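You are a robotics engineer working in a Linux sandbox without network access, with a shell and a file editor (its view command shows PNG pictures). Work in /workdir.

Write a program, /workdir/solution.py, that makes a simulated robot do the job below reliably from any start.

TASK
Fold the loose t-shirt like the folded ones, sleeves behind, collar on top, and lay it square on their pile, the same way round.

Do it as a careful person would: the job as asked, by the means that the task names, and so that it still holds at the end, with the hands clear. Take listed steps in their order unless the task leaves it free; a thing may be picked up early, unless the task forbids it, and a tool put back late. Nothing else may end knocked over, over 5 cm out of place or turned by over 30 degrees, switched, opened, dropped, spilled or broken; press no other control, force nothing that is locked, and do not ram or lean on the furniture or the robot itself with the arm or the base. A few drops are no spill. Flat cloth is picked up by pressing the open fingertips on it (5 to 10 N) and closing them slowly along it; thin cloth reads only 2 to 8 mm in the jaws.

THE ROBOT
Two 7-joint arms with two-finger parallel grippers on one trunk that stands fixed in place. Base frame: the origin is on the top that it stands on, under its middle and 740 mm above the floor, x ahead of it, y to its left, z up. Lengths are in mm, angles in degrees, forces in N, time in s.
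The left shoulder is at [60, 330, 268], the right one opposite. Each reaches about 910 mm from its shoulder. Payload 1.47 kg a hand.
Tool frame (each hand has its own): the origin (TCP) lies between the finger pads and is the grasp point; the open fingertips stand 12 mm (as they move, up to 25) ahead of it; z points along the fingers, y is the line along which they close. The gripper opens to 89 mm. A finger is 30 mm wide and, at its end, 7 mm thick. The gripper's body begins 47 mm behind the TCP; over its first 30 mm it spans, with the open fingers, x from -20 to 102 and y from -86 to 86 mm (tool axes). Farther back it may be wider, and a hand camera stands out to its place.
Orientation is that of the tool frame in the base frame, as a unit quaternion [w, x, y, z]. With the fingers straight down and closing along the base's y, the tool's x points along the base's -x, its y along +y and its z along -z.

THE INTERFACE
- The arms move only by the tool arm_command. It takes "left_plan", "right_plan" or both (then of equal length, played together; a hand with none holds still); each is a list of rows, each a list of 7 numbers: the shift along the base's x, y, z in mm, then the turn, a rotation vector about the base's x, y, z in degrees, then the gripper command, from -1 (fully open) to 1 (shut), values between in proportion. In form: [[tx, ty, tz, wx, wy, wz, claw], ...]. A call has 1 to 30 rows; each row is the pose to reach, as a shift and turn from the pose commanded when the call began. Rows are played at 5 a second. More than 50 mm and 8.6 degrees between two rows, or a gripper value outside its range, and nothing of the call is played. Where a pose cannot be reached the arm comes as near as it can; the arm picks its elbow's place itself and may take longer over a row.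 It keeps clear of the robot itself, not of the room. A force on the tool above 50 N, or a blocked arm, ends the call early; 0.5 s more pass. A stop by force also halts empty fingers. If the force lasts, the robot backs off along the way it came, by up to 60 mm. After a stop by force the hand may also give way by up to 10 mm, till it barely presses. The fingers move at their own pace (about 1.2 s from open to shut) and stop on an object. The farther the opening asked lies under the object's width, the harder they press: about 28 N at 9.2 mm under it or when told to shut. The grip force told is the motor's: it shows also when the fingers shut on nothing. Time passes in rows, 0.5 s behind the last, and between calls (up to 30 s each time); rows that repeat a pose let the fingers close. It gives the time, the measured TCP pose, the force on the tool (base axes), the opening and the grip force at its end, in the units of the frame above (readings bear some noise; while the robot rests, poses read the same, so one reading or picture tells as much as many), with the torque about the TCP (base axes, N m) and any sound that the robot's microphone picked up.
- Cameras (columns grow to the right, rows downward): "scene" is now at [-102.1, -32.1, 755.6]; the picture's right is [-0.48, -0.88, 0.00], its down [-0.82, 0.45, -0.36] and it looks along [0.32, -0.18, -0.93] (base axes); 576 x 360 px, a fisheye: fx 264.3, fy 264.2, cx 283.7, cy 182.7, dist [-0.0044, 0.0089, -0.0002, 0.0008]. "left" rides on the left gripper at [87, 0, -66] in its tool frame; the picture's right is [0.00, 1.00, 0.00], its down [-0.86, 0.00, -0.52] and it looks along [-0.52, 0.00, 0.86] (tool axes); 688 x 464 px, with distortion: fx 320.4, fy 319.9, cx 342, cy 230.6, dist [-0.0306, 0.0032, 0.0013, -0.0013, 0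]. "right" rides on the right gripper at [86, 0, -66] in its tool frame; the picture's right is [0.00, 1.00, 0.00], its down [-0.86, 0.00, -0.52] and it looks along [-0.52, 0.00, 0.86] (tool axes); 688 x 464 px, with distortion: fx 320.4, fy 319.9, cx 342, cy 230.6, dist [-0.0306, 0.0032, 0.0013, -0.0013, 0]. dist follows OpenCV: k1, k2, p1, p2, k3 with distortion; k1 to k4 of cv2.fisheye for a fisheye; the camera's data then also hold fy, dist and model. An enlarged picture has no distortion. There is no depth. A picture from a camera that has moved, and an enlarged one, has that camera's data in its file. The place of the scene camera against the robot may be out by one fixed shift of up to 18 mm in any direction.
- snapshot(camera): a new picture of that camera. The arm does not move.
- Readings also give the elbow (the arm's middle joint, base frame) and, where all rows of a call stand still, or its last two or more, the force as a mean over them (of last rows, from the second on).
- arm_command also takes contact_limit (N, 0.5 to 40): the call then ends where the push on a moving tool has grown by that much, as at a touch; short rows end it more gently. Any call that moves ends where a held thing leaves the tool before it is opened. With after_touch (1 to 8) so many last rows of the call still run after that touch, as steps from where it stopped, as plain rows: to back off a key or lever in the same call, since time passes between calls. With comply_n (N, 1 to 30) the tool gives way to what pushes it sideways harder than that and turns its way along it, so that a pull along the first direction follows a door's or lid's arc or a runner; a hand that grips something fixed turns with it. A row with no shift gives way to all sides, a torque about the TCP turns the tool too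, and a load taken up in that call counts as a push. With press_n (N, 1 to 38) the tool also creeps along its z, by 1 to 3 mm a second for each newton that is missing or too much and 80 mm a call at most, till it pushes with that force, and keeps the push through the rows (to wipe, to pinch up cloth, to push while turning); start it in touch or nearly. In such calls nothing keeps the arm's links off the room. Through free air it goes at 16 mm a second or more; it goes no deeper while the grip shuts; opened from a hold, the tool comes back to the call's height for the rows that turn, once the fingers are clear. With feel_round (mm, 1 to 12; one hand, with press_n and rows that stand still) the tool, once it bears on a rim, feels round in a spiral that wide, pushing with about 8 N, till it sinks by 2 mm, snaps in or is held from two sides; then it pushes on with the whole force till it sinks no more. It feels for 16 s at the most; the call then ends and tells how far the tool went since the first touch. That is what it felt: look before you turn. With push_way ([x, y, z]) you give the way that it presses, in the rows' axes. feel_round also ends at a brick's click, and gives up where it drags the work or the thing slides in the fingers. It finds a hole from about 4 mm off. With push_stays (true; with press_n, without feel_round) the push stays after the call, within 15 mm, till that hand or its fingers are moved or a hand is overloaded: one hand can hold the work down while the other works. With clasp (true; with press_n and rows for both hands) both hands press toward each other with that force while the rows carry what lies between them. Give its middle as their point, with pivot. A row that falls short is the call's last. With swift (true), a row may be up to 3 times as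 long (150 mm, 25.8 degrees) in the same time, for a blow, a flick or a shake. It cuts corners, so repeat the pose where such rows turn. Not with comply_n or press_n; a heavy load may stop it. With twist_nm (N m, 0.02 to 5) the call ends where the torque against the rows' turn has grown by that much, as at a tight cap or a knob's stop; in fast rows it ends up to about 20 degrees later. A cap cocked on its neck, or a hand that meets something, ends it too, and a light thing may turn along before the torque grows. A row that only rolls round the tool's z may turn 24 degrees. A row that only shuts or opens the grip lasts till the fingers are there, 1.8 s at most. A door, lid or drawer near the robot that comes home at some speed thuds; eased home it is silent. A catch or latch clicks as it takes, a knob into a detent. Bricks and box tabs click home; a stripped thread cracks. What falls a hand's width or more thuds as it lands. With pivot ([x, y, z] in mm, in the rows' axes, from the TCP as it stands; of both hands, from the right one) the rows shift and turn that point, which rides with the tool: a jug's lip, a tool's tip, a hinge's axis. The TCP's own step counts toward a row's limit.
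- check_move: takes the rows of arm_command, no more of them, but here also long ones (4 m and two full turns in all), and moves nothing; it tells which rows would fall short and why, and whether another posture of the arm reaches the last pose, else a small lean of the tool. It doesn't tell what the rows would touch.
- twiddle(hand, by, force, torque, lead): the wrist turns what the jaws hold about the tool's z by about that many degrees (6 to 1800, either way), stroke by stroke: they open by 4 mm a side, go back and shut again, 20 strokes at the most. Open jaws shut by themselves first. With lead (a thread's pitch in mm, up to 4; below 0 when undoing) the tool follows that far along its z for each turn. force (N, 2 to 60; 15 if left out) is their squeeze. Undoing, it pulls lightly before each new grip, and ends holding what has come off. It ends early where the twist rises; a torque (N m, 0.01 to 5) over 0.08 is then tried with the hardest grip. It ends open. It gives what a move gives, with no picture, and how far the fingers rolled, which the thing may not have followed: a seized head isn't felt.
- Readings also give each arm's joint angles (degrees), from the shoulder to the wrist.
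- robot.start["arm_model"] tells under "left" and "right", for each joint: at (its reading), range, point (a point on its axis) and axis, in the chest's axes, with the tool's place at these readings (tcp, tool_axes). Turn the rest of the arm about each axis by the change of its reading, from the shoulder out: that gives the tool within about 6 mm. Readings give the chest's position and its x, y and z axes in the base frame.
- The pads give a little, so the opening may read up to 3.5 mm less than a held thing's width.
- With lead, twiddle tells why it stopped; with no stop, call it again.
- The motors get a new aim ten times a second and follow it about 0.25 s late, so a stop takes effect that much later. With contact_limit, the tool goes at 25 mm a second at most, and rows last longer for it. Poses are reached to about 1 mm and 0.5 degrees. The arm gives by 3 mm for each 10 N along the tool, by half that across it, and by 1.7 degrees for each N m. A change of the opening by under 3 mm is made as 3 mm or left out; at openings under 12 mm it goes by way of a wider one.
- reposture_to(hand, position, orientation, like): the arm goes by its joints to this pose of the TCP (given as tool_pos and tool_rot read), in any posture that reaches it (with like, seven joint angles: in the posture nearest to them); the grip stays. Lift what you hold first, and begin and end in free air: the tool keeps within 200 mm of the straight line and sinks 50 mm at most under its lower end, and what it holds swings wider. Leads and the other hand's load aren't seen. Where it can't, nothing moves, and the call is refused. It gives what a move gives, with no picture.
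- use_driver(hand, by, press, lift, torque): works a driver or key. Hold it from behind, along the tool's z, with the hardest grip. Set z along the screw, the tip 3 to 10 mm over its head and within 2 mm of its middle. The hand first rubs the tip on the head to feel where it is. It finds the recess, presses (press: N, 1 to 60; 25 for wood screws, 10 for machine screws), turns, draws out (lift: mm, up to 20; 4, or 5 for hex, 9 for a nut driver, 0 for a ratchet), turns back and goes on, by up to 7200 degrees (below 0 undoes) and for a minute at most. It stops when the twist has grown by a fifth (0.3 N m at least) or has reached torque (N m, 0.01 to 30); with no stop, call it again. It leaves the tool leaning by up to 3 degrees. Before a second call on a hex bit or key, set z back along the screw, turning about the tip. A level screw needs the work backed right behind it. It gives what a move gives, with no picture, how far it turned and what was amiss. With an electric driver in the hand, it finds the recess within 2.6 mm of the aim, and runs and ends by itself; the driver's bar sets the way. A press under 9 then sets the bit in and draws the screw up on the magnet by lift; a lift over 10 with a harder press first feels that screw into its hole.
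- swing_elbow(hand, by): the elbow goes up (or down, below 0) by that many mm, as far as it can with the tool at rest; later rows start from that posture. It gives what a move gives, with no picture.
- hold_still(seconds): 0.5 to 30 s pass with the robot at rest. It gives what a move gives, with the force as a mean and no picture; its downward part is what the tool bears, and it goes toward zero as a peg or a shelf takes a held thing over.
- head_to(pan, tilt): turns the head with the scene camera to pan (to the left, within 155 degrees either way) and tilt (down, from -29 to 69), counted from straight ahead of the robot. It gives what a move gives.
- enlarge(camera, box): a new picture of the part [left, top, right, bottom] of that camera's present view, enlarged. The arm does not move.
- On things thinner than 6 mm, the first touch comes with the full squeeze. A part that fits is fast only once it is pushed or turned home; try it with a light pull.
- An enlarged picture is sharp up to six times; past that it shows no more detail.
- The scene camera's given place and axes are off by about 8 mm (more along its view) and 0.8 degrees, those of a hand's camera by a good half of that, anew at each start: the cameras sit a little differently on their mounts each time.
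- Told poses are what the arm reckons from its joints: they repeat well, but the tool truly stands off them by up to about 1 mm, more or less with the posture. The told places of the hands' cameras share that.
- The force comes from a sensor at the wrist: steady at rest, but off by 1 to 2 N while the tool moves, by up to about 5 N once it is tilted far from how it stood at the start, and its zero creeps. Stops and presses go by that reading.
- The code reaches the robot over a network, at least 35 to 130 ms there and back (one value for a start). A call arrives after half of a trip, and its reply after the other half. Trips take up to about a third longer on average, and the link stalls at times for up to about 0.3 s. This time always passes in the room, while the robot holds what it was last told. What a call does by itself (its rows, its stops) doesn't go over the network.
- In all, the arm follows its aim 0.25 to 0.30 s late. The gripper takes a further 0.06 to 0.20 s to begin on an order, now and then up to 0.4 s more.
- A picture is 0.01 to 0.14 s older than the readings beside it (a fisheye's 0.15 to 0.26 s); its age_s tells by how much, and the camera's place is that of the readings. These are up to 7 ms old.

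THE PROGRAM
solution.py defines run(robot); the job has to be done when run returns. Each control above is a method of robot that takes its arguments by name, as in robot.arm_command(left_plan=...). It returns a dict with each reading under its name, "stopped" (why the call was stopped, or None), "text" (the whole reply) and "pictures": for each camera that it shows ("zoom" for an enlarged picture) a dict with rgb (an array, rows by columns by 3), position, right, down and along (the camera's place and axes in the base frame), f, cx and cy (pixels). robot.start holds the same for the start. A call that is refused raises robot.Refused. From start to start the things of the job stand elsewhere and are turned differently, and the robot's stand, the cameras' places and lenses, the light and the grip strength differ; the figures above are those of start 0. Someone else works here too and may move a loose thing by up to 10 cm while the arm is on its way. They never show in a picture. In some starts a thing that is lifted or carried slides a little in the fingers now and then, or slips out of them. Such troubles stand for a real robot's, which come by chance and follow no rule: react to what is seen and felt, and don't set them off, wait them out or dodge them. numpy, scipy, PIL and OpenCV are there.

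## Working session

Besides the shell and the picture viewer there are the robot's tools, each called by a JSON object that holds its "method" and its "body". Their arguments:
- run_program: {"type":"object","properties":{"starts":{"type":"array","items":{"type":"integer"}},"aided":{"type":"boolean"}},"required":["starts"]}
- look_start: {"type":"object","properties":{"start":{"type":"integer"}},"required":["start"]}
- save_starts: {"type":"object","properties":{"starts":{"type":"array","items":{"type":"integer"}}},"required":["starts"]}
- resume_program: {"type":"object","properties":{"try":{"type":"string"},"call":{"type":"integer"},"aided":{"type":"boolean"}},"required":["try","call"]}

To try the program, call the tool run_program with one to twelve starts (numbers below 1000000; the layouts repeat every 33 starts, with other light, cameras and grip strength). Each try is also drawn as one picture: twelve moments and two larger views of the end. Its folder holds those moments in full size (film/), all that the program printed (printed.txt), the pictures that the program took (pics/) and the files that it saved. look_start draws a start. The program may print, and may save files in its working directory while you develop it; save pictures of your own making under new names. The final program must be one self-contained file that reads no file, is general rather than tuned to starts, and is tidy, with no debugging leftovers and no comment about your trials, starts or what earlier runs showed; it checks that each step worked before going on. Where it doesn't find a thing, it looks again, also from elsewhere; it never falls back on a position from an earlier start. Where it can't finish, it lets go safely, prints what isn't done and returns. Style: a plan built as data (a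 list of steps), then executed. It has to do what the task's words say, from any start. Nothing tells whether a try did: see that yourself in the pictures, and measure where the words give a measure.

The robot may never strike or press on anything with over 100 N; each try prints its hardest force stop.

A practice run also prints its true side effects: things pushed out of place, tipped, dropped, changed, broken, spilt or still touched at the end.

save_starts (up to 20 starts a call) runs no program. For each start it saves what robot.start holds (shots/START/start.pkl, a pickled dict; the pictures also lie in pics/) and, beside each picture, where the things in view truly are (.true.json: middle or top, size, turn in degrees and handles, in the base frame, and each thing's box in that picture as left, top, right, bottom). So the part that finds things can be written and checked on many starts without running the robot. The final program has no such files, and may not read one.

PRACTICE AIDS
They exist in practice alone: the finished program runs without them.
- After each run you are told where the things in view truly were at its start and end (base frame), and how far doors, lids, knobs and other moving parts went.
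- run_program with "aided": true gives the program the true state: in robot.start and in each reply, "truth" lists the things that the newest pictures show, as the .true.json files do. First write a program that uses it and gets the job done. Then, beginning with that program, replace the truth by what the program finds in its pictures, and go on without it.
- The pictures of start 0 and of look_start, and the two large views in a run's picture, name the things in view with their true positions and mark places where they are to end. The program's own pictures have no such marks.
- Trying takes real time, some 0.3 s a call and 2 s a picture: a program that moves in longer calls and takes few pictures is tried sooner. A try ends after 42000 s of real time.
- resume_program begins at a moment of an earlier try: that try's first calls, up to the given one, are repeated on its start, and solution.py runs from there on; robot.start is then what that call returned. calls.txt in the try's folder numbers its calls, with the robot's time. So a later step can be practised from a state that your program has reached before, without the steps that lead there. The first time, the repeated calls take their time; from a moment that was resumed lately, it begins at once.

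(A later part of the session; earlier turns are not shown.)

```bash
cd /workdir; cat src/a_head.py src/b_arms.py
```

```text
"""Fold the loose t-shirt like the folded ones and lay it on their pile.

The heap is drawn out by a sleeve, stretched between both sleeves and then laid
face down by its hem. Both sides are folded in, the shoulders are folded down to
the hem, and the packet is carried to the pile by its folded edge. A pile that is
in the way or out of both hands' reach is slid aside under the fingertips and pushed
back afterwards. A hand camera measures the shirt before and after every move.

Lengths are in mm, angles in degrees and forces in N, in the robot's base frame.
"""
from collections import namedtuple
from contextlib import suppress
from itertools import product

import cv2
import numpy as np
from scipy import ndimage
from scipy.optimize import least_squares
from scipy.spatial.transform import Rotation

# The robot.
SIDE = {"left": 1, "right": -1}
OTHER = {"left": "right", "right": "left"}
BASE = {hand: np.array([60.0, 330.0 * side]) for hand, side in SIDE.items()}
BASE_RADIUS = 63
OPEN = 89                # widest opening of the fingers
TIP = 25                 # nearly shut fingertips stand this far ahead of the TCP
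HOVER = 130              # fingertip height at which work on the table begins and ends
REAR = -150              # no link goes farther back than the head's mast does

# The shirt, flat: (across, along) from the middle of its hem.
SHIRT_LENGTH = 428
HEM_WIDTH = 305
PRINT_TO_COLLAR = 120
SITE_HALF_WIDTH = 245    # the room that it takes to each side
# The shirt, folded.
PILE_WIDTH, PILE_LENGTH, PILE_HEIGHT = 189, 229, 42
STACK_HEIGHT = 58        # of the pile with this shirt on it
PRINT_TO_MIDDLE = 34     # from the middle of the chest print to that of the pile
PACKET_LENGTH = 237      # before it is carried, which draws it together a little


class Trouble(Exception):
    """A move could not be made, or did not have its effect."""


class NoWay(Trouble):
    """The arms have no safe way to make a move."""


class Undone(Trouble):
    """The shirt is out of shape and has to be spread out anew."""


class Lost(Trouble):
    """The shirt is not on the table, so it has to be looked for on the pile."""


# ---------------------------------------------------------------- geometry

def wrap(angle):
    return (angle + 180) % 360 - 180


def direction(angle):
    return np.array([np.cos(np.radians(angle)), np.sin(np.radians(angle))])


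def bearing(vector):
    return float(np.degrees(np.arctan2(vector[1], vector[0])))


def norm(vectors):
    return np.linalg.norm(vectors, axis=-1)


def shortfall(value, wanted, tolerance):
    """A cost: 0 down to `wanted`, 1 at `tolerance` below it, and rising fast."""
    return (np.maximum(wanted - value, 0) / tolerance) ** 2


class Frame:
    """A place on the table, with an `along` axis and an `across` axis to its left."""

    def __init__(self, origin, heading):
        self.origin, self.heading = np.asarray(origin, float), wrap(heading)
        self.along, self.across = direction(heading), direction(heading + 90)

    def at(self, across, along):
        return (self.origin + np.multiply.outer(across, self.across)
                + np.multiply.outer(along, self.along))

    def local(self, points):
        offset = points - self.origin
        return offset @ self.across, offset @ self.along

    def shifted(self, across, along):
        return Frame(self.at(across, along), self.heading)

    def sides(self):
        """Each hand, with the side of this frame (1 for its left) that it is on."""
        return [(hand, side if self.along[0] > 0 else -side) for hand, side in SIDE.items()]


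def pile_distance(pile, points):
    """How far the points lie outside the pile's rectangle (negative inside)."""
    across, along = pile.local(points)
    across, along = abs(across) - PILE_WIDTH / 2, abs(along) - PILE_LENGTH / 2
    inside = np.minimum(np.maximum(across, along), 0)
    return np.hypot(np.maximum(across, 0), np.maximum(along, 0)) + inside


def pile_corners(pile):
    return pile.at(np.array([1, 1, -1, -1]) * PILE_WIDTH / 2,
                   np.array([1, -1, 1, -1]) * PILE_LENGTH / 2)


def tool_poses(keys):
    """TCP positions and tool orientations for keys as a Path holds them."""
    keys = np.atleast_2d(keys)
    zero = np.zeros(len(keys))
    lean = Rotation.from_rotvec(np.c_[keys[:, 5], -keys[:, 4], zero], degrees=True)
    yaw = Rotation.from_rotvec(np.c_[zero, zero, keys[:, 3] + 180], degrees=True)
    turn = lean * yaw * Rotation.from_rotvec([0, np.pi, 0])
    return keys[:, :3] - turn.apply([0, 0, TIP]), turn


class Path:
    """One way for a hand to make a move; `cost` says how much less it is liked.

    A key is [x, y, z, yaw, lean x, lean y, opening]: the place of the fingertips,
    the bearing of the hand's camera, and the angle by which the fingers point off
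    the vertical, as a vector on the table.
    """

    def __init__(self, xy, z, yaw, lean=(0, 0), gap=OPEN, cost=0.0):
        self.keys = [np.array([*xy, z, yaw, *lean, gap], float)]
        self.rows = [1]
        self.cost = cost

    def to(self, xy=None, z=None, turn=0, lean=None, gap=None, pace=42, rows=1):
        """Adds a key, reached at `pace` mm a row and in at least `rows` rows."""
        key = self.keys[-1].copy()
        key[3] += turn
        for part, value in ((slice(0, 2), xy), (2, z), (slice(4, 6), lean), (6, gap)):
            if value is not None:
                key[part] = value
        change = key - self.keys[-1]
        self.rows.append(int(np.ceil(max(rows, norm(change[:3]) / pace, norm(change[3:6]) / 8))))
        self.keys.append(key)
        return self

    def arc(self, xy, z, height, steps, lean=(0, 0)):
        """Adds half an ellipse that ends at `xy`, `z`, leaning by `lean` more."""
        start = self.keys[-1]
        for share in np.arange(1, steps + 1) / steps:
            self.to(start[:2] + (xy - start[:2]) * (1 - np.cos(np.pi * share)) / 2,
                    start[2] + (z - start[2]) * share + height * np.sin(np.pi * share),
                    lean=start[4:6] + np.multiply(lean, share))
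        return self

    def down(self, z):
        """Adds coming down to z, in two parts: the second could meet the pile."""
        return self.to(z=max(z, PILE_HEIGHT) + 10).to(z=z, rows=2)

    def settle(self, z):
        """Moves the keys at which the fingertips touch down to the height felt there."""
        planned = self.keys[SHUT_KEY][2]
        for key in self.keys:
            if key[2] == planned:
                key[2] = z

    def release(self, away=(0, 0), stroke=False):
        """Adds letting go and rising with a shift by `away`, or stroking the cloth that way."""
        xy, z = self.keys[-1][:2], self.keys[-1][2]
        self.to(xy + away if stroke else xy, z + 2, gap=20 if stroke else 32, rows=3)
        return self.to(xy + away, z + 40, rows=2).to(z=z + HOVER)


def pinch_path(xy, yaw, lean=(0, 0), surface=0.5, gap=45, cost=0.0):
    """A path that sets the open fingertips on cloth at height `surface` and shuts them."""
    touch = surface + 15 * np.sin(np.radians(norm(lean)))
    return Path(xy, surface + HOVER, yaw, lean, gap, cost).down(touch).to(gap=0)


DOWN_KEY = 2             # the key at which a path has come down
SHUT_KEY = 3             # the key of a pinch_path at which the fingers have shut


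def row_counts(paths):
    """How many rows lead to each key when the paths are played in step."""
    return np.max([path.rows for path in paths], axis=0, initial=1)


def sample(paths, counts, first, last):
    """The rows that take the paths through keys first..last: [path, row, 7]."""
    keys = np.array([path.keys for path in paths])
    return np.stack([keys[:, i] - (keys[:, i] - keys[:, i - 1]) * left / counts[i]
                     for i in range(first, last + 1) for left in range(counts[i])[::-1]], axis=1)


# ---------------------------------------------------------------- arms

# Balls [x, y, z, radius] that cover the head's mast, and a hand in its tool frame.
MAST_BALLS = np.array([[0, 0, 15, 40], [45, 0, 72, 28], [0, 0, 80, 35], [-125, 0, 760, 70]]
                      + [[-0.2 * z, 0, 85 + z, 28] for z in range(60, 660, 60)])
HAND_BALLS = np.array([[0, 0, 8, 17], [0, 0, 8, 17], [0, 22, -45, 24], [0, -22, -45, 24],
                       [0, 20, -85, 36], [0, -20, -85, 36], [90, 0, -78, 23],
                       [55, 0, -108, 14], [-42, 0, -105, 24], [0, 0, -135, 46],
                       [0, 0, -195, 44], [0, 0, -260, 44]], float)
FINGER_TRAVEL = np.array([0.5, -0.5, 0.45, -0.45] + [0] * 8)
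LINK_RADII = np.array([60, 50, 50, 55, 50, 50, 50, 50, 65, 60, 50, 45, 45, 45], float)
RADII = np.r_[LINK_RADII, HAND_BALLS[:, 3]]
SHOULDER, FOREARM, WRIST = slice(0, 8), slice(8, 14), slice(12, 14)
HAND, FINGERS = slice(14, 26), slice(14, 16)
JOINT_MARGINS = np.array([16, 16, 32, 3, 16, 16, 16])
WORST_COST = 30          # no move that costs more is made
ALOFT = 280              # with the fingertips higher, an elbow may be swung in mid-move

# A path with the posture it begins in, the swing that the elbow is kept at (or NaN),
# and the arm's balls along it.
Course = namedtuple("Course", "cost path start swing balls")


def clearance(balls, radii, others, other_radii):
    """The smallest distance between two sets of balls, over their last axis."""
    squares = ((balls ** 2).sum(-1)[..., None] + (others ** 2).sum(-1)[..., None, :]
               - 2 * balls @ np.swapaxes(others, -1, -2))
    return (np.sqrt(abs(squares)) - radii[:, None] - other_radii).min(axis=(-2, -1))


def wall_clearance(balls, walls):
    """How far an arm's balls keep within the walls behind and ahead."""
    return np.minimum(balls[..., 0] - RADII - walls[0], walls[1] - balls[..., 0] - RADII).min(-1)


class Chain:
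    """The kinematics of one arm, for many postures (in radians) at once."""

    def __init__(self, hand, start):
        model, chest = start["arm_model"][hand], np.array(start["chest position"])
        self.hand, self.mirror = hand, -SIDE[hand]
        self.axes = np.array(model["axis"]) / norm(model["axis"])[:, None]
        self.points, self.tcp = chest + model["point"], chest + model["tcp"]
        self.tool = np.array(model["tool_axes"]).T
        self.zero, self.limits = np.radians(model["at"]), np.radians(model["range"]).T
        self.shunned = []        # postures from which a move has not gone as planned

    def forward(self, joints):
        """TCP, tool axes, and a point and the axis of every joint."""
        turn, shift = np.tile(np.eye(3), (len(joints), 1, 1)), np.zeros((len(joints), 3))
        points, axes = [], []
        for axis, point, angle in zip(self.axes, self.points, (joints - self.zero).T):
            points.append(turn @ point + shift)
            axes.append(turn @ axis)
            turn = turn @ Rotation.from_rotvec(np.outer(angle, axis)).as_matrix()
            shift = points[-1] - turn @ point
        return turn @ self.tcp + shift, turn @ self.tool, np.stack(points, 1), np.stack(axes, 1)

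    def elbow(self, points, axes):
        """The elbow's swing about the line from shoulder to wrist, and each joint's part in it."""
        upper, line = points[:, 3] - points[:, 1], points[:, 5] - points[:, 1]
        line *= self.mirror / norm(line)[:, None]
        outward, tangent = np.cross(line, [0, 0, 1]), np.cross(line, upper)
        angle = np.arctan2((upper * outward).sum(1), (tangent * outward).sum(1))
        rates = (np.cross(axes, upper[:, None]) * tangent[:, None]).sum(2) * (np.arange(7) < 3)
        return angle, rates / norm(tangent)[:, None] ** 2

    def solve(self, joints, keys, steps, swing=None):
        """Moves the joints as little as possible to reach the keys, as the robot does.

        With `swing`, the elbow also goes toward that angle (in radians) outward from its
        highest place. Returns the joints and the tool's remaining error.
        """
        places, turns = tool_poses(keys)
        for _ in range(steps):
            tcp, tool, points, axes = self.forward(joints)
            error = np.c_[(places - tcp) / 1000,
                          (turns * Rotation.from_matrix(tool).inv()).as_rotvec()]
            effect = np.dstack([np.cross(axes, tcp[:, None] - points) / 1000, axes])
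            if swing is not None:
                angle, rates = self.elbow(points, axes)
                effect = np.dstack([effect, rates])
                error = np.c_[error, np.clip(swing - angle, -0.11, 0.11)]
            normal = effect.transpose(0, 2, 1) @ effect + 1e-4 * np.eye(error.shape[1])
            change = (effect @ np.linalg.solve(normal, error[..., None]))[..., 0]
            joints = joints + change / np.maximum(abs(change).max(1, keepdims=True) / 0.5, 1)
        return joints, norm(error[:, :6]) * 1000

    def swinging(self, joints, keys, swing):
        """Postures that take the elbow back to its swing in small steps, the tool at rest."""
        steps = [joints]
        for _ in range(4):
            steps.append(self.solve(steps[-1], keys, 3, swing)[0])
        return steps[1:]

    def postures(self, keys):
        """Postures all round the elbow's swing for each key: joints, swings, key indices."""
        index, swing, branch = np.array(list(product(
            range(len(keys)), range(-60, 61, 10), (1, -1)))).T
        keys, swing = keys[index], np.radians(swing)
        reach = keys[:, :2] - BASE[self.hand]
        azimuth = self.mirror * np.degrees(np.arctan2(reach[:, 1], reach[:, 0]))
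        ahead = np.clip((norm(reach) - 500) / 375, -0.5, 0.5) * np.cos(swing)
        aside = np.degrees(np.arctan2(branch * np.sin(swing), branch * ahead))
        tilt = branch * np.degrees(np.arcsin(np.hypot(np.sin(swing), ahead)))
        seeds = np.tile([0.0, 0, 0, 115, 0, 70, 0], (len(keys), 1))
        seeds[:, [0, 1, 2, 6]] = np.c_[azimuth - aside, tilt, aside,
                                       azimuth - self.mirror * keys[:, 3]]
        joints, error = self.solve(np.radians(seeds), keys, 12, swing)
        joints = np.radians(wrap(np.degrees(joints)))
        good = (error < 1) & (joints > self.limits[0]).all(1) & (joints < self.limits[1]).all(1)
        return joints[good], swing[good], index[good]

    def balls(self, joints, gaps):
        """The middles of the balls that cover arm and hand; RADII gives their sizes."""
        tcp, tool, points, axes = self.forward(joints)
        shoulder, elbow, wrist = points[:, 1], points[:, 3], points[:, 5]
        up, housing, upper, _, fore, pitch, _ = self.mirror * axes.transpose(1, 0, 2)
        links = [shoulder - 250 * up, shoulder - 170 * up, shoulder - 90 * up, shoulder,
                 shoulder + 80 * housing, shoulder + 80 * housing + 110 * upper,
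                 shoulder + 120 * upper, shoulder + 210 * upper,
                 elbow, wrist - 290 * fore, wrist - 190 * fore,
                 wrist - 95 * fore - 65 * pitch, wrist - 65 * pitch, wrist]
        hand = HAND_BALLS[:, :3] + np.outer(gaps, FINGER_TRAVEL)[..., None] * [0, 1, 0]
        hand = tcp[:, None] + hand @ tool.transpose(0, 2, 1)
        return np.concatenate([np.stack(links, 1), hand], axis=1)

    def strain(self, joints, balls, walls):
        """The cost of nearing joint limits, singular postures, walls and the robot."""
        margin = np.degrees(np.minimum(joints - self.limits[0], self.limits[1] - joints))
        room = np.min([
            wall_clearance(balls, walls),
            balls[:, FOREARM, 2].min(1) - 140,
            norm(balls[:, -1] - balls[:, 3]) - 194,
            clearance(balls, RADII, MAST_BALLS[:, :3], MAST_BALLS[:, 3]),
            clearance(balls[:, WRIST], RADII[WRIST], balls[:, :6], RADII[:6]) - 13,
            clearance(balls[:, HAND], RADII[HAND], balls[:, SHOULDER], RADII[SHOULDER])], axis=0)
        return (shortfall(room, 22, 4) + shortfall(margin / JOINT_MARGINS, 1, 0.2).max(1)
                + shortfall(np.hypot(np.sin(joints[:, 1]), np.cos(joints[:, 2])), 0.55, 0.1)
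                + shortfall(np.degrees(joints[:, 3]), 50, 5)
                + shortfall(np.degrees(joints[:, 5]), 25, 7))

    def transit(self, start, goals):
        """The balls along the way from one posture to others: [goal, moment, ball, 3]."""
        return np.stack([self.balls(start + share * (goals - start), [OPEN] * len(goals))
                         for share in np.linspace(0, 1, 9)], axis=1)

    def courses(self, paths, counts, now, walls):
        """Follows every path from every posture, and gives the cheapest courses."""
        starts, swings, index = self.postures(np.array([path.keys[0] for path in paths]))
        if not len(index):
            return []
        way = self.transit(now, starts)[:, 1:-1]
        fixed = (np.array([path.cost for path in paths])[index] + 0.25 * norm(starts - now)
                 + sum(8 * (norm((starts - posture)[:, :6]) < 0.6) for posture in self.shunned)
                 + shortfall(wall_clearance(way, walls).min(1), 12, 3)
                 + np.minimum(shortfall(way[:, :, FINGERS, 2].min((1, 2)), 100, 15), 6))
        trial = np.tile(np.arange(len(index)), 3)
        swings = np.r_[swings * np.nan, swings, swings * 0]
        fixed, worst, joints, trace = fixed[trial] + 3 * np.isfinite(swings), 0, starts[trial], []
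        for key in range(len(counts)):
            for keys in sample(paths, counts, key, key).transpose(1, 0, 2):
                keys = keys[index[trial]]
                joints, error = self.solve(joints, keys, 3)
                trace.append(self.balls(joints, keys[:, 6]))
                worst = np.maximum(worst, self.strain(joints, trace[-1], walls) + error ** 2)
            held = np.isfinite(swings) & (keys[:, 2] > ALOFT)
            if key and held.any():
                joints[held] = self.swinging(joints[held], keys[held], swings[held])[-1]
            alive = fixed + worst < WORST_COST
            if not alive.any():
                return []
            trial, swings, fixed, worst, joints, *trace = (
                values[alive] for values in (trial, swings, fixed, worst, joints, *trace))
        return [Course(fixed[i] + worst[i], paths[index[trial[i]]], starts[trial[i]], swings[i],
                       np.array([balls[i] for balls in trace]))
                for i in np.argsort(fixed + worst)[:24]]


class Arms:
    """Chooses among paths and postures, and plays them on the robot."""

    def __init__(self, robot):
        self.robot, self.reading = robot, robot.start
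        self.chains = {hand: Chain(hand, robot.start) for hand in SIDE}
        self.walls = (REAR, np.inf)
        self.aim = {hand: self.measured(hand) for hand in SIDE}
        self.courses = {}

    def measured(self, hand):
        """The key at which the hand stands."""
        turn = Rotation.from_quat(np.roll(self.reading[hand + "_tool_rot"], -1))
        fingers = turn.apply([0, 0, 1])
        lean = direction(bearing(fingers)) * np.degrees(np.arccos(np.clip(-fingers[2], -1, 1)))
        upright = Rotation.from_rotvec([-lean[1], lean[0], 0], degrees=True) * turn
        return np.array([*(self.reading[hand + "_tool_pos"] + TIP * fingers),
                         bearing(upright.apply([1, 0, 0])), *lean, self.gap(hand)])

    def gap(self, hand):
        return self.reading[hand + "_finger_gap"]

    def holds(self, hand):
        return 1.8 < self.gap(hand) < 16

    def force(self, hand):
        return np.array(self.reading[hand + "_force"])

    def joints(self, hand):
        return np.radians(self.reading[hand + "_joint angles"])

    def rank(self, options):
        """The safe pairs of courses for {hand: paths}; a hand without paths is parked."""
        counts = row_counts([path for paths in options.values() for path in paths])
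        left, right = (
            self.chains[hand].courses(options.get(hand, [Path((340, 420 * side), 300, 0)]),
                                      counts if hand in options else [1],
                                      self.joints(hand), self.walls)
            for hand, side in SIDE.items())
        pairs = []
        for one, other in product(left, right):
            apart = clearance(one.balls, RADII, other.balls, RADII).min()
            cost = one.cost + other.cost + shortfall(apart, 30, 5)
            if cost < WORST_COST:
                pairs.append((cost, {"left": one, "right": other}, list(options)))
        return pairs

    def choices(self, *alternatives):
        """The ways to make a move, best first. Less liked paths are weighed only at need."""
        costs = [path.cost for options in alternatives for paths in options.values()
                 for path in paths]
        for limit in (1, 4, np.inf):
            liked = [{hand: [path for path in paths if path.cost <= limit]
                      for hand, paths in options.items()} for options in alternatives]
            ranked = sorted((pair for options in liked if all(options.values())
                             for pair in self.rank(options)), key=lambda pair: pair[0])
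            if max(costs, default=0) <= limit or ranked and ranked[0][0] < limit + 5:
                return ranked

    def stage(self, *alternatives):
        """Brings the hands to the start of the best paths on offer, and returns those."""
        for _, courses, working in self.choices(*alternatives)[:40]:
            if all(self.reposture(hand, courses[hand].path.keys[0], courses[hand].start)
                   for hand in self.order(courses, working)):
                self.courses = {hand: courses[hand] for hand in working}
                paths = {hand: courses[hand].path for hand in working}
                if any(abs(self.gap(hand) - path.keys[0][6]) > 5 for hand, path in paths.items()):
                    self.send({hand: path.keys[:1] for hand, path in paths.items()})
                return paths
        raise NoWay("the arms have no safe way to make the move")

    def order(self, courses, working):
        """The order in which the hands go to their starts, so that they do not meet."""
        way = {hand: self.chains[hand].transit(self.joints(hand), course.start[None])[0]
               for hand, course in courses.items()}
        room = {hand: min(clearance(way[hand][1:], RADII, way[other][0], RADII).min(),
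                          clearance(way[hand][-1], RADII, way[other], RADII).min())
                for hand, other in OTHER.items()}
        first = max(room, key=room.get)
        if room[first] < 15 and working:
            self.park()
        return first, OTHER[first]

    def reposture(self, hand, key, joints):
        """Goes to the key through free air. False if the robot refuses."""
        if (abs(joints - self.joints(hand)).max() < 0.15
                and norm(wrap(key - self.aim[hand])[:6]) < 0.5):
            return True
        places, turns = tool_poses(key)
        try:
            reply = self.robot.reposture_to(
                hand=hand, position=places[0].tolist(), like=np.degrees(joints).tolist(),
                orientation=np.roll(turns.as_quat()[0], 1).tolist())
        except self.robot.Refused:
            return False
        self.take(reply, {hand: key})
        return True

    def take(self, reply, aims, may_stop=False):
        """Notes a move's reply, and checks that the hands came to their aims."""
        self.reading = reply
        self.aim.update(aims)
        short = [hand for hand, key in aims.items() if norm(self.measured(hand)[:3] - key[:3]) > 12]
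        if reply["stopped"] or short:
            self.aim.update({hand: self.measured(hand) for hand in aims})
            if may_stop and reply["stopped"]:
                return
            for hand in set(short) & set(self.courses):
                if "left the tool" not in (reply["stopped"] or ""):
                    self.chains[hand].shunned.append(self.courses[hand].start)
            raise Trouble(reply["stopped"] or "a hand fell short of its aim")

    def send(self, rows, **limits):
        """Plays {hand: keys}, one row for each key."""
        for first in range(0, max(map(len, rows.values())), 30):
            plans, aims = {}, {}
            for hand, keys in rows.items():
                keys = np.array(keys[first:first + 30])
                (place, turn), (places, turns) = tool_poses(self.aim[hand]), tool_poses(keys)
                plans[hand + "_plan"] = np.c_[
                    places - place, (turns * turn.inv()).as_rotvec(degrees=True),
                    np.clip(1 - 2 * keys[:, 6] / OPEN, -1, 1)].tolist()
                aims[hand] = keys[-1]
            self.take(self.robot.arm_command(**plans, **limits), aims, may_stop=bool(limits))

    def play(self, paths, first=1, last=None, **limits):
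        """Takes {hand: path} in step through keys first..last, steadying the elbows aloft."""
        counts = row_counts(paths.values())
        last = len(counts) - 1 if last is None else last
        for key in range(first, last + 1):
            steadied = [hand for hand, course in self.courses.items() if hand in paths
                        and np.isfinite(course.swing) and paths[hand].keys[key][2] > ALOFT]
            if steadied or key == last:
                self.send(dict(zip(paths, sample(paths.values(), counts, first, key))), **limits)
                first = key + 1
            for hand in steadied:
                for joints in self.chains[hand].swinging(self.joints(hand)[None], self.aim[hand],
                                                         self.courses[hand].swing):
                    self.reposture(hand, self.aim[hand], joints[0])

    def here(self, hand):
        """A path that begins where the hand is."""
        x, y, z, yaw, *lean, gap = self.aim[hand]
        return Path((x, y), z, yaw, lean, gap)

    def descend(self, paths):
        """Brings staged paths down, stopping gently at a touch. False if there was one."""
        self.play(paths, last=DOWN_KEY - 1)
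        self.play(paths, DOWN_KEY, DOWN_KEY, contact_limit=15)
        return not self.reading["stopped"]

    def press(self, paths, force):
        """Plays staged paths until their fingertips bear on the cloth with `force`."""
        unloaded = {hand: self.force(hand)[2] for hand in paths}
        self.descend(paths)
        for _ in range(30):
            excess = {hand: self.force(hand)[2] - unloaded[hand] - force for hand in paths}
            fixes = {hand: self.here(hand).to(z=self.aim[hand][2] + np.clip(over / 2, -2.5, 3))
                     for hand, over in excess.items() if not -0.35 <= over / force <= 0.6}
            if not fixes:
                break
            if any(self.aim[hand][2] < paths[hand].keys[SHUT_KEY][2] - 22 for hand in fixes):
                raise Trouble("the fingertips found nothing to bear on")
            self.play(fixes)
        for hand, path in paths.items():
            path.settle(self.aim[hand][2])

    def pinch(self, paths):
        """Plays staged pinch paths until the fingers have shut on cloth."""
        self.press(paths, 7)
        self.play(paths, SHUT_KEY, SHUT_KEY)
        if not all(map(self.holds, paths)):
            raise Trouble("the fingers caught no cloth")

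    def pull_taut(self, paths, key):
        """Moves the hands toward a key until the cloth is taut, and keeps that span after."""
        self.play(paths, key, key, contact_limit=4)
        if not all(map(self.holds, paths)):
            raise Trouble("the cloth slipped out of the fingers")
        for hand, path in paths.items():
            way = (path.keys[key] - path.keys[key - 1])[:2]
            shift = self.aim[hand][:2] - path.keys[key][:2] - 3 * way / norm(way)
            for later in path.keys[key:]:
                later[:2] += shift

    def put_back(self, paths):
        """Takes the hands back along their paths, from where they are to where they pinched."""
        counts = row_counts(paths.values())
        rows = sample(paths.values(), counts, SHUT_KEY + 1, len(counts) - 1)
        aims = np.array([self.aim[hand] for hand in paths])
        reached = norm((rows - aims[:, None])[..., :3]).sum(0).argmin()
        if any(map(self.holds, paths)):
            self.send(dict(zip(paths, rows[:, reached::-1])))

    def park(self):
        self.stage({})

    def let_go(self):
        """Lowers whatever is held, opens the fingers and lifts them clear."""
        self.courses = {}
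        held = list(filter(self.holds, SIDE))
        if held:
            with suppress(Trouble):
                self.play({hand: self.here(hand).to(z=min(self.aim[hand][2], 110), gap=0)
                           for hand in held})
        with suppress(Trouble):
            self.play({hand: self.here(hand).to(gap=max(self.gap(hand), 45)) for hand in SIDE})
        with suppress(Trouble):
            self.play({hand: self.here(hand).to(z=max(self.aim[hand][2], HOVER + PILE_HEIGHT))
                       for hand in SIDE})
        if any(self.gap(hand) < 30 or self.measured(hand)[2] < HOVER for hand in SIDE):
            raise Trouble("a hand has not come clear")
```

```bash
cd /workdir; cat src/c_eye.py
```

```text
# ---------------------------------------------------------------- seeing

CELL = 2                 # size of a cell in the maps of the table


class View:
    """A hand camera's picture, with `error` (shift and turn of its mount) taken out."""

    def __init__(self, picture, error=np.zeros(6)):
        self.picture = picture
        axes = np.array([picture["right"], picture["down"], picture["along"]]).T
        self.position = picture["position"] + axes @ error[:3]
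        self.axes = axes @ Rotation.from_rotvec(error[3:], degrees=True).as_matrix()

    def colours(self, middle, half, z):
        """The cells of a square round `middle` at height z, and their colours."""
        steps = np.arange(-half, half, CELL)
        cells = middle + np.stack(np.meshgrid(steps, steps, indexing="ij"), axis=-1)
        rays = (np.dstack([cells, np.full(cells.shape[:2], z)]) - self.position) @ self.axes
        x, y = (rays[..., i] / np.maximum(rays[..., 2], 1) for i in (0, 1))
        picture, r2 = self.picture, np.minimum(x * x + y * y, 4)
        k1, k2, p1, p2, k3 = picture.get("dist", np.zeros(5))
        radial = 1 + r2 * (k1 + r2 * (k2 + r2 * k3))
        columns = picture["f"] * (x * radial + 2 * p1 * x * y + p2 * (r2 + 2 * x * x))
        rows = (picture.get("fy", picture["f"])
                * (y * radial + 2 * p2 * x * y + p1 * (r2 + 2 * y * y)))
        image = cv2.GaussianBlur(np.asarray(picture["rgb"], np.float32), (0, 0), 0.6)
        return cells, cv2.remap(image, np.float32(columns + picture["cx"]),
                                np.float32(rows + picture["cy"]), cv2.INTER_LINEAR)

    def cloth(self, z, middle=None, half=520):
        """Cells at height z, which of them show red cloth, and their colours."""
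        cells, colours = self.colours(self.position[:2] if middle is None else middle, half, z)
        red, green, blue = colours.transpose(2, 0, 1)
        mask = ((red - green) / (red + green + 25) > 0.17) & (
            (green - blue) / (green + blue + 25) < 0.2)
        return cells, mask, colours

    def prints(self, z):
        """Frames on the chest prints that lie in full view, heading for the collar."""
        cells, mask, _ = self.cloth(z)
        labels, count = ndimage.label(ndimage.binary_fill_holes(mask) & ~mask)
        found = []
        for label in np.flatnonzero(np.bincount(labels.ravel()) * CELL ** 2 > 1200)[1:]:
            points = cells[labels == label]
            spread = (points - points.mean(0)) @ [1, 1j]
            if 35 < abs(spread).max() < 75:
                top = np.angle(spread[abs(spread).argmax()], deg=True)
                heading = top + wrap(np.angle((spread ** 3).sum(), deg=True) - 3 * top) / 3
                found.append(Frame(points.mean(0), heading))
        return found

    def piles(self):
        """Frames in the middle of the folded shirts that lie on top."""
        cells, mask, _ = self.cloth(PILE_HEIGHT)
        frames = [mark.shifted(0, PRINT_TO_MIDDLE) for mark in self.prints(PILE_HEIGHT)]
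        return [frame for frame in frames if mask[pile_distance(frame, cells) < -12].mean() > 0.7]

    def roughness(self, pile):
        """The steepest shading on the pile's top shirt, as a multiple of its grain."""
        cells, mask, colours = self.cloth(STACK_HEIGHT, pile.origin, 150)
        across, along = pile.local(cells)
        plain = (ndimage.binary_erosion(mask, iterations=5)
                 & (abs(across) < 80) & (along > -70) & (along < 45))
        slopes = ndimage.gaussian_gradient_magnitude(np.log(colours[..., 0] + 5), 1.2)[plain]
        return np.percentile(slopes, 98) / max(np.median(slopes), 0.01) if plain.any() else np.inf

    def table_edge(self, middle):
        """How far ahead the table ends, near `middle`, and whether a plain wall follows."""
        cells, mask, colours = self.cloth(0, middle, 185)
        shade = np.log(colours + 5)
        shade[ndimage.binary_dilation(mask, iterations=8)] = np.nan
        steps = np.ma.median(np.ma.masked_invalid(shade[4:] - shade[:-4]), axis=1)
        steps = abs(steps.filled(0)).max(1)
        first = int(np.argmax(steps > min(0.05, 0.9 * steps.max())))
        row = first + int(steps[first:first + 6].argmax()) + 2
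        beyond = np.nan_to_num(shade[min(row + 6, len(shade) - 2):row + 26, :, 1])
        beyond = ndimage.uniform_filter1d(beyond, 9, axis=0)
        floor_joints = (ndimage.median_filter(beyond, (1, 11)) - beyond > 0.08).mean()
        return cells[row, 0, 0], floor_joints < 0.02


class Eye:
    """Looks straight down with one hand's camera."""

    def __init__(self, arms):
        self.arms, self.hand, self.error = arms, "left", np.zeros(6)

    def snapshot(self, hand):
        picture = self.arms.robot.snapshot(camera=hand)["pictures"][hand]
        return View(picture, self.error * (hand == self.hand))

    def look(self, xy, height=560, yaws=(0,)):
        self.arms.stage({self.hand: [
            Path(xy - 53 * direction(yaw), height - 114, yaw, 19 * direction(yaw), cost=rank)
            for rank, yaw in enumerate(yaws)]})
        return self.snapshot(self.hand)

    def calibrate(self, mark):
        """Finds the camera's error from views of the pile's print from several sides."""
        outward = bearing(mark - BASE[self.hand])
        sightings = []
        for turn, height, aside in ((0, 520, 130), (0, 300, -90), (110, 330, 70),
                                    (110, 520, -60), (-110, 520, 60), (-110, 330, -70)):
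            above = Frame(mark + 40 * direction(outward), outward + turn).at(aside, 0)
            try:
                view = self.look(above, height, [outward + turn * share for share in (1, 0.7)])
            except Trouble:
                continue
            sightings += [(view.picture, ([*seen.origin, PILE_HEIGHT] - view.position) @ view.axes)
                          for seen in view.prints(PILE_HEIGHT) if norm(seen.origin - mark) < 30]

        def misfit(unknown):
            parts = [unknown[:3] / 4, unknown[3:6] / 0.35, (unknown[6:] - mark) / 10]
            for picture, ray in sightings:
                view = View(picture, unknown[:6])
                ray = view.axes @ ray
                hit = view.position + ray * (PILE_HEIGHT - view.position[2]) / ray[2]
                parts.append(hit[:2] - unknown[6:])
            return np.concatenate(parts)

        self.error = least_squares(misfit, np.r_[self.error, mark], loss="soft_l1").x[:6]


class Shape:
    """The outline, at height z, of the largest piece of cloth apart from `pile`."""

    def __init__(self, view, pile, table_end, z):
        cells, mask, colours = view.cloth(z)
        loose = mask & (cells[..., 0] < table_end + 60)
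        if pile is not None:
            above = (view.position[2] - PILE_HEIGHT) / (view.position[2] - z)
            on_top = view.position[:2] + (cells - view.position[:2]) * above
            loose &= np.minimum(pile_distance(pile, cells), pile_distance(pile, on_top)) > 10
        labels, count = ndimage.label(ndimage.binary_opening(loose))
        sizes = np.bincount(labels.ravel(), minlength=2)[1:] * CELL ** 2
        if sizes.max() < 4000:
            raise Trouble("the loose shirt is not in view")
        shirt = ndimage.binary_fill_holes(labels == sizes.argmax() + 1)
        white = shirt & ~mask & (colours[..., 1] > 1.5 * np.median(colours[shirt][:, 1]))
        self.view, self.points = view, cells[shirt]
        self.middle = self.points.mean(0)
        self.supported = self.points[self.points[:, 0] < max(table_end - 20, self.middle[0])]
        self.face_up = white.sum() * CELL ** 2 > 600
        self.whole = colours[ndimage.binary_dilation(shirt, iterations=3)].any(axis=1).all()

    def prints(self, z):
        return [mark for mark in self.view.prints(z) if norm(mark.origin - self.middle) < 110]

    def end(self, heading):
        """A frame on the part on the table that reaches farthest in a direction."""
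        reach = self.supported @ direction(heading)
        return Frame(self.supported[reach > reach.max() - 8].mean(0), heading)

    def tips(self):
        """Frames on the parts that stick out, heading outward; long, broad ones first."""
        points, tips = self.supported, []
        while len(points) and len(tips) < 3:
            far = points[norm(points - self.middle).argmax()]
            tips.append(Frame(far, bearing(far - self.middle)))
            points = points[(points - self.middle) @ tips[-1].along
                            < 0.7 * norm(points - self.middle)]
        return sorted(tips, key=lambda tip: -norm(tip.origin - self.middle)
                      * (norm(self.points - tip.origin) < 25).sum() ** 0.4)

    def box(self, headings):
        """The smallest rectangle round nearly all of it: middle, width and length."""
        boxes = []
        for heading in headings:
            frame = Frame(self.middle, heading)
            low, high = np.percentile(frame.local(self.points), [2, 98], axis=1)
            boxes.append((frame.shifted(*(low + high) / 2), *(high - low) / 0.96))
        return min(boxes, key=lambda box: box[1] * box[2])

    def hem(self):
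        """Frames in both corners of the hem, heading outward, if it lies open; else None."""
        area = len(self.points) * CELL ** 2
        least = HEM_WIDTH - (50 if area > 100000 else 0)
        best, best_fill = None, 0.9
        for heading in range(-180, 180, 3):
            across, along = Frame(self.middle, heading).local(self.points)
            depth = along.max() - along
            band, behind = across[abs(depth - 37) < 25], across[abs(depth - 95) < 15]
            fill = len(band) * CELL ** 2 / (50 * (np.ptp(band) + CELL))
            near = self.points[depth < 62]
            corners = [Frame(near[(near @ direction(heading + turn)).argmax()], heading + turn)
                       for turn in (-45, 45)]
            if (fill > best_fill and len(behind) and np.ptp(behind) > least - 8
                    and least - 25 < np.ptp(band) < HEM_WIDTH + 35
                    and least - 40 < norm(corners[0].origin - corners[1].origin) < HEM_WIDTH + 30):
                best, best_fill = corners, fill
        return best if area > 52000 else None

    def body(self, rough, left=None):
        """The shirt's frame, at its hem and heading for the neck, and its length.

        Its middle lies `left` from its left edge, or else midway between its edges.
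        """
        across, along = rough.local(self.points)
        halves = [(side * across > 0) & (side * across < 80) for side in (1, -1)]
        if not all(half.any() and np.ptp(along[half]) > 150 for half in halves):
            raise Undone("the shirt is not where it was laid")
        start = np.percentile(along[abs(across) < 80], 0.5)
        band = across[abs(along - start - 80) < 30]
        waist = rough.at(band.mean() if left is None else np.percentile(band, 99) - left,
                         start + 80)
        neck = np.mean([self.points[half & (along > along[half].max() - 5)].mean(0)
                        for half in halves], axis=0)
        return Frame(waist, bearing(neck - waist)).shifted(0, -80), norm(neck - waist) + 84

    def edge(self, frame, side, first, last):
        """How far out one side lies, in bands of 20 mm along the frame."""
        across, along = frame.local(self.points)
        return np.array([np.max(side * across[abs(along - middle) < 10], initial=0)
                         for middle in range(first, last + 1, 20)])
```

```bash
cd /workdir; cat src/d_moves.py
```

```text
# ---------------------------------------------------------------- moves
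# Each function gives {hand: paths}: the ways in which one move can be made.

def shared_out(pair, inset):
    """The ways in which the hands can share two tips without crossing by much."""
    pair = [tip.shifted(0, -inset) for tip in pair]
    return [dict(zip(SIDE, (one, other))) for one, other in (pair, pair[::-1])
            if one.origin[1] > other.origin[1] - 110]


def turns_over(tips, middle):
    """Whether a shirt that lies round `middle` turns over as it is laid flat by these tips."""
    line = Frame(tips["right"].origin, bearing(tips["left"].origin - tips["right"].origin))
    return line.local(middle)[0] > 0


def drawing_out(hand, tip, surface, tail):
    """Lifts the shirt by a tip and lays it out in a line, from `tail` to that frame's right."""
    paths = []
    for yaw, tilt, reach in product((0, 180, 40, -40, 140, -140), (0, 15, -15, 28), (0, 30)):
        lean = reach * direction(bearing(tail.origin - BASE[hand]))
        skew = wrap(2 * yaw) / 2
        path = pinch_path(tip.at(0, -20), tip.heading + yaw, tilt * direction(tip.heading + skew),
                          surface, cost=abs(skew) / 9 + abs(tilt) / 5 + reach / 30)
        path.to(tip.at(0, -70), surface + 170, lean=(0, 0))
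        path.to(tail.at(-10, 0), 455, wrap(tail.heading - tip.heading), lean)
        paths.append(path.to(tail.at(40, 0), 405).to(tail.at(-395, 0), 16, lean=(0, 0)).release())
    return {hand: paths}


TAUT_KEY = SHUT_KEY + 2  # toward this key, stretching and laying pull the cloth taut


def stretching(tips, site, table_end):
    """Hangs the shirt between two tips and lays it down with its lower edge open."""
    span = np.clip(norm(tips["left"].origin - tips["right"].origin) - 60, 210, 400)
    far = min(table_end - 45, 450) - site.origin[0]
    options = {hand: [] for hand in SIDE}
    for (hand, side), yaw, stoop in product(SIDE.items(), (0, 180, 35, -35), (0, 25)):
        tip, out = tips[hand], side * 235
        path = pinch_path(tip.at(0, -13), tip.heading + yaw, surface=2.5,
                          cost=stoop / 25 + 3 * (yaw % 180 > 0))
        path.to(site.at(side * span / 2, 380 - site.origin[0]), 355,
                wrap(site.heading + side * 90 - tip.heading))
        path.to(site.at(out, 380 - site.origin[0]), pace=4.5)
        path.to(site.at(out, far - 240), 335, lean=-stoop * site.along)
        path.to(site.at(out, far - 20), 130, lean=(0, 0))
        options[hand].append(path.to(site.at(out, far), 25).release())
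    return options


def laying_flat(tips, site, table_end, walled):
    """Lifts the shirt by two neighbouring corners and draws it flat, the rest trailing.

    Where there is no wall, it is drawn in over the table's edge.
    """
    line = tips["left"].origin - tips["right"].origin
    span, turn = np.clip(norm(line) - 50, 210, 260), wrap(site.heading + 90 - bearing(line))
    end = table_end - site.origin[0]
    if walled:
        way = [(end - 55, 435, 25), (end - 65, 395, 25), (355, 365, 10), (130, 125, -10)]
    else:
        way = [(end + 50, 395, 15), (end + 50, 175, 0), (end - 60, 55, 0)]
    options = {hand: [] for hand in SIDE}
    yaws, tilts = (90, -90, 60, -60, 120, -120), (0, 15, -15)
    for (hand, side), yaw, tilt in product(SIDE.items(), yaws, tilts):
        tip = tips[hand]
        path = pinch_path(tip.at(0, -18), tip.heading + yaw, tilt * direction(tip.heading + yaw),
                          cost=abs(tilt) / 5 + abs(abs(yaw) - 90) / 7)
        path.to(site.at(side * span / 2, 260), 425, turn, (0, 0))
        path.to(site.at(side * 141, 260), pace=4.5)
        for along, z, lean in way:
            path.to(site.at(side * 142, along), z, lean=lean * site.along)
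        path.to(site.at(side * 143, 24), 15, lean=-22 * site.along)
        options[hand].append(path.release(10 * site.along))
    return options


def folding_side(body, side, sleeve, hem):
    """Folds one side of the shirt on to the back; `sleeve` and `hem` are where it is held."""
    options = {hand: [] for hand in SIDE}
    for (hand, hand_side), flip, tilt in product(SIDE.items(), (0, 180), (0, -12, 12, -20)):
        (across, along), slack = (sleeve, 32) if hand_side == side else (hem, 13)
        target = PILE_WIDTH + slack - across
        path = pinch_path(body.at(side * across, along), body.heading + flip, tilt * body.along,
                          cost=abs(tilt) / 5)
        path.arc(body.at(side * target, along), 13, 0.44 * (across - target), 8)
        options[hand].append(path.release())
    return options


def folding_half(body, length, pull, cost):
    """Folds the shoulders down to the hem, after drawing the shirt along by `pull`."""
    grip = length - 40
    options = {hand: [] for hand in SIDE}
    for (hand, side), skew, stoop in product(SIDE.items(), (0, 15), (0, 15)):
        outward = body.heading + side * (90 - skew)
        path = pinch_path(body.at(side * 78, grip), outward, -4 * direction(outward),
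                          surface=1, gap=66, cost=cost + skew / 8 + stoop / 5)
        path.to(body.at(side * 81, grip + pull), 25, pace=25)
        path.arc(body.at(side * 81, pull + 17), 22, 120, 12, -stoop * body.along)
        options[hand].append(path.release(-25 * body.along, stroke=True))
    return options


def sliding(way, surface):
    """For each hand: sets the spread fingertips on the first frame and leads it along `way`."""
    paths = []
    for yaw, tilt in product((0, 90, 180, -90), (0, 14, -14, 26, -26)):
        touch = surface - 13 + 0.27 * abs(tilt)
        path = Path(way[0].origin, surface + HOVER, way[0].heading + yaw,
                    tilt * direction(way[0].heading + yaw), cost=yaw % 180 / 45 + abs(tilt) / 7)
        path.down(touch)
        for last, place in zip(way, way[1:]):
            path.to(place.origin, turn=wrap(place.heading - last.heading),
                    lean=tilt * direction(place.heading + yaw), pace=18)
        paths.append(path.to(z=surface + HOVER))
    return [{hand: paths} for hand in SIDE]


def pushing(pile, goal):
    """For each hand: pushes the pile at its foot to `goal`, which lies on one of its axes."""
    way = Frame(pile.origin, bearing(goal.origin - pile.origin))
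    distance = norm(goal.origin - pile.origin)
    face = -(PILE_LENGTH if abs(way.along @ pile.along) > 0.7 else PILE_WIDTH) / 2
    paths = []
    for flip, tilt, aside in product((0, 180), (18, 26, 10, 0), (0, 30, -30)):
        touch = face - 15 + 0.26 * tilt
        path = Path(way.at(aside, touch - 25), HOVER + PILE_HEIGHT, way.heading + flip,
                    tilt * way.along, cost=abs(tilt - 18) / 3 + abs(aside) / 7)
        path.down(0.27 * tilt - 10)
        path.to(way.at(aside, touch + distance), pace=14).to(way.at(aside, touch + distance - 25))
        paths.append(path.to(z=HOVER + PILE_HEIGHT))
    return [{hand: paths} for hand in SIDE]


def turning_round(packet, goal):
    """Slides the packet to `goal` while it turns, either way round."""
    middle, half = (packet.origin + goal.origin) / 2, (packet.heading + goal.heading) / 2
    return [options for turn in (0, 180)
            for options in sliding([packet, Frame(middle, half + turn), goal], 8)]


def carrying(fold, target, stoop, recline):
    """Hangs the packet from the ends of its folded edge and lays it on the pile, collar first.

    `fold` and `target` lie in the middle of that edge and head for the collar. The fingers
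    point that way by `stoop` as the packet touches down, and by `recline` at the end.
    """
    turn, top = wrap(target.heading - fold.heading), PILE_HEIGHT
    lifted, entry = fold.shifted(0, 60), target.shifted(0, PILE_LENGTH + 15)
    over = target.shifted(0, PILE_LENGTH / 2)
    way = [(lifted, 170, 0), (lifted, top + 255, 0)]
    way += [(Frame(lifted.origin + share * (over.origin - lifted.origin),
                   fold.heading + share * turn), top + 255, 0) for share in (1 / 3, 2 / 3, 1)]
    way += [(entry, top + 245, stoop), (entry, top + 215, stoop),
            (target.shifted(0, PILE_LENGTH - 60), top + 175, stoop),
            (target.shifted(0, 18), top + 20, recline)]
    options = {hand: [] for hand in SIDE}
    tilts = (4, 4), (15, 15), (-8, -8), (4, 25), (15, 38), (4, -15)
    lags = (0, 0.6) if abs(turn) > 10 else (0,)
    for (hand, side), (tilt, later), lag in product(fold.sides(), tilts, lags):
        cost = (abs(tilt - 4) / 8 + abs(later - tilt) / 12 + lag * abs(turn) / 10
                + stoop / 60 + abs(recline - 20) / 25)
        path = pinch_path(fold.at(side * 76, 14), fold.heading + side * 90,
                          -side * tilt * fold.across, surface=4, gap=56, cost=cost)
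        heading = fold.heading
        for (place, z, lean), slant in zip(way, np.interp(range(9), (1, 4), (tilt, later))):
            path.to(place.at(side * 78, 0), z, (1 - lag) * wrap(place.heading - heading),
                    lean * place.along - side * slant * place.across, pace=25)
            heading = place.heading
        options[hand].append(path.release(-max(recline, 15) * target.along))
    return options


def carries(fold, goal):
    """All ways to carry the packet so that its middle comes to lie on `goal`."""
    target = goal.shifted(0, -PILE_LENGTH / 2)
    leans = (0, 20), (0, 0), (0, -20), (25, 20), (45, 20), (25, 0), (45, 0)
    return [carrying(fold, target, stoop, recline) for stoop, recline in leans]


# ---------------------------------------------------------------- room to work

def folding_site(table_end, walled):
    """The frame at the hem of the flat shirt."""
    return Frame((np.clip(table_end - (505 if walled else 420), 55, 115), 0), 0)


def packet_place(table_end, walled):
    """Where the packet is best carried from; it then heads about as the pile does."""
    if walled:
        return Frame((table_end - 175, 0), 0)
    return Frame((min(table_end - 175, 285), 0), 180)


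def berth(pile):
    """The nearest place for the pile beside the flat shirt that both hands can reach."""
    x, y = pile.origin
    skew = wrap(2 * pile.heading) / 2
    heading = pile.heading - np.clip(skew - np.clip(skew, -8, 8), -15, 15)
    nearest = SITE_HALF_WIDTH + pile_corners(Frame((0, 0), heading))[:, 1].max()
    return Frame((np.clip(x, 315, 345), np.sign(y) * np.clip(abs(y), nearest, 385)), heading)


def way_round_base(start, goal):
    """A way between two places of the pile that keeps it clear of the arm's base."""
    near, far = sorted((start, goal), key=lambda place: place.origin[0])
    return [start, Frame((far.origin[0], near.origin[1]), near.heading), goal]


def next_stop(pile, home):
    """Where the pile is pushed to on its way home: sideways first, then lengthways."""
    across, along = pile.local(home.origin)
    if abs(across) > 20:
        return pile.shifted(across, 0)
    return pile.shifted(0, along - 10 * np.sign(along))


def drawing_line(pile, table_end, walled):
    """Where the tail of the drawn-out shirt should lie, to keep it off the pile."""
    lines = []
    for x, y in product(range(250, int(table_end) - (150 if walled else 100), 20),
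                        range(30, 311, 20)):
        tail = Frame((x, y), 0)
        line = tail.at(np.linspace(0, -400, 12), -25)
        reach = min(norm(line - base).min() for base in BASE.values())
        lines.append((abs(x - 330) / 40 + abs(y - 150) / 100 + shortfall(reach, 300, 15)
                      + shortfall(pile_distance(pile, line).min(), 130, 15), tail))
    return min(lines, key=lambda line: line[0])[1]
```

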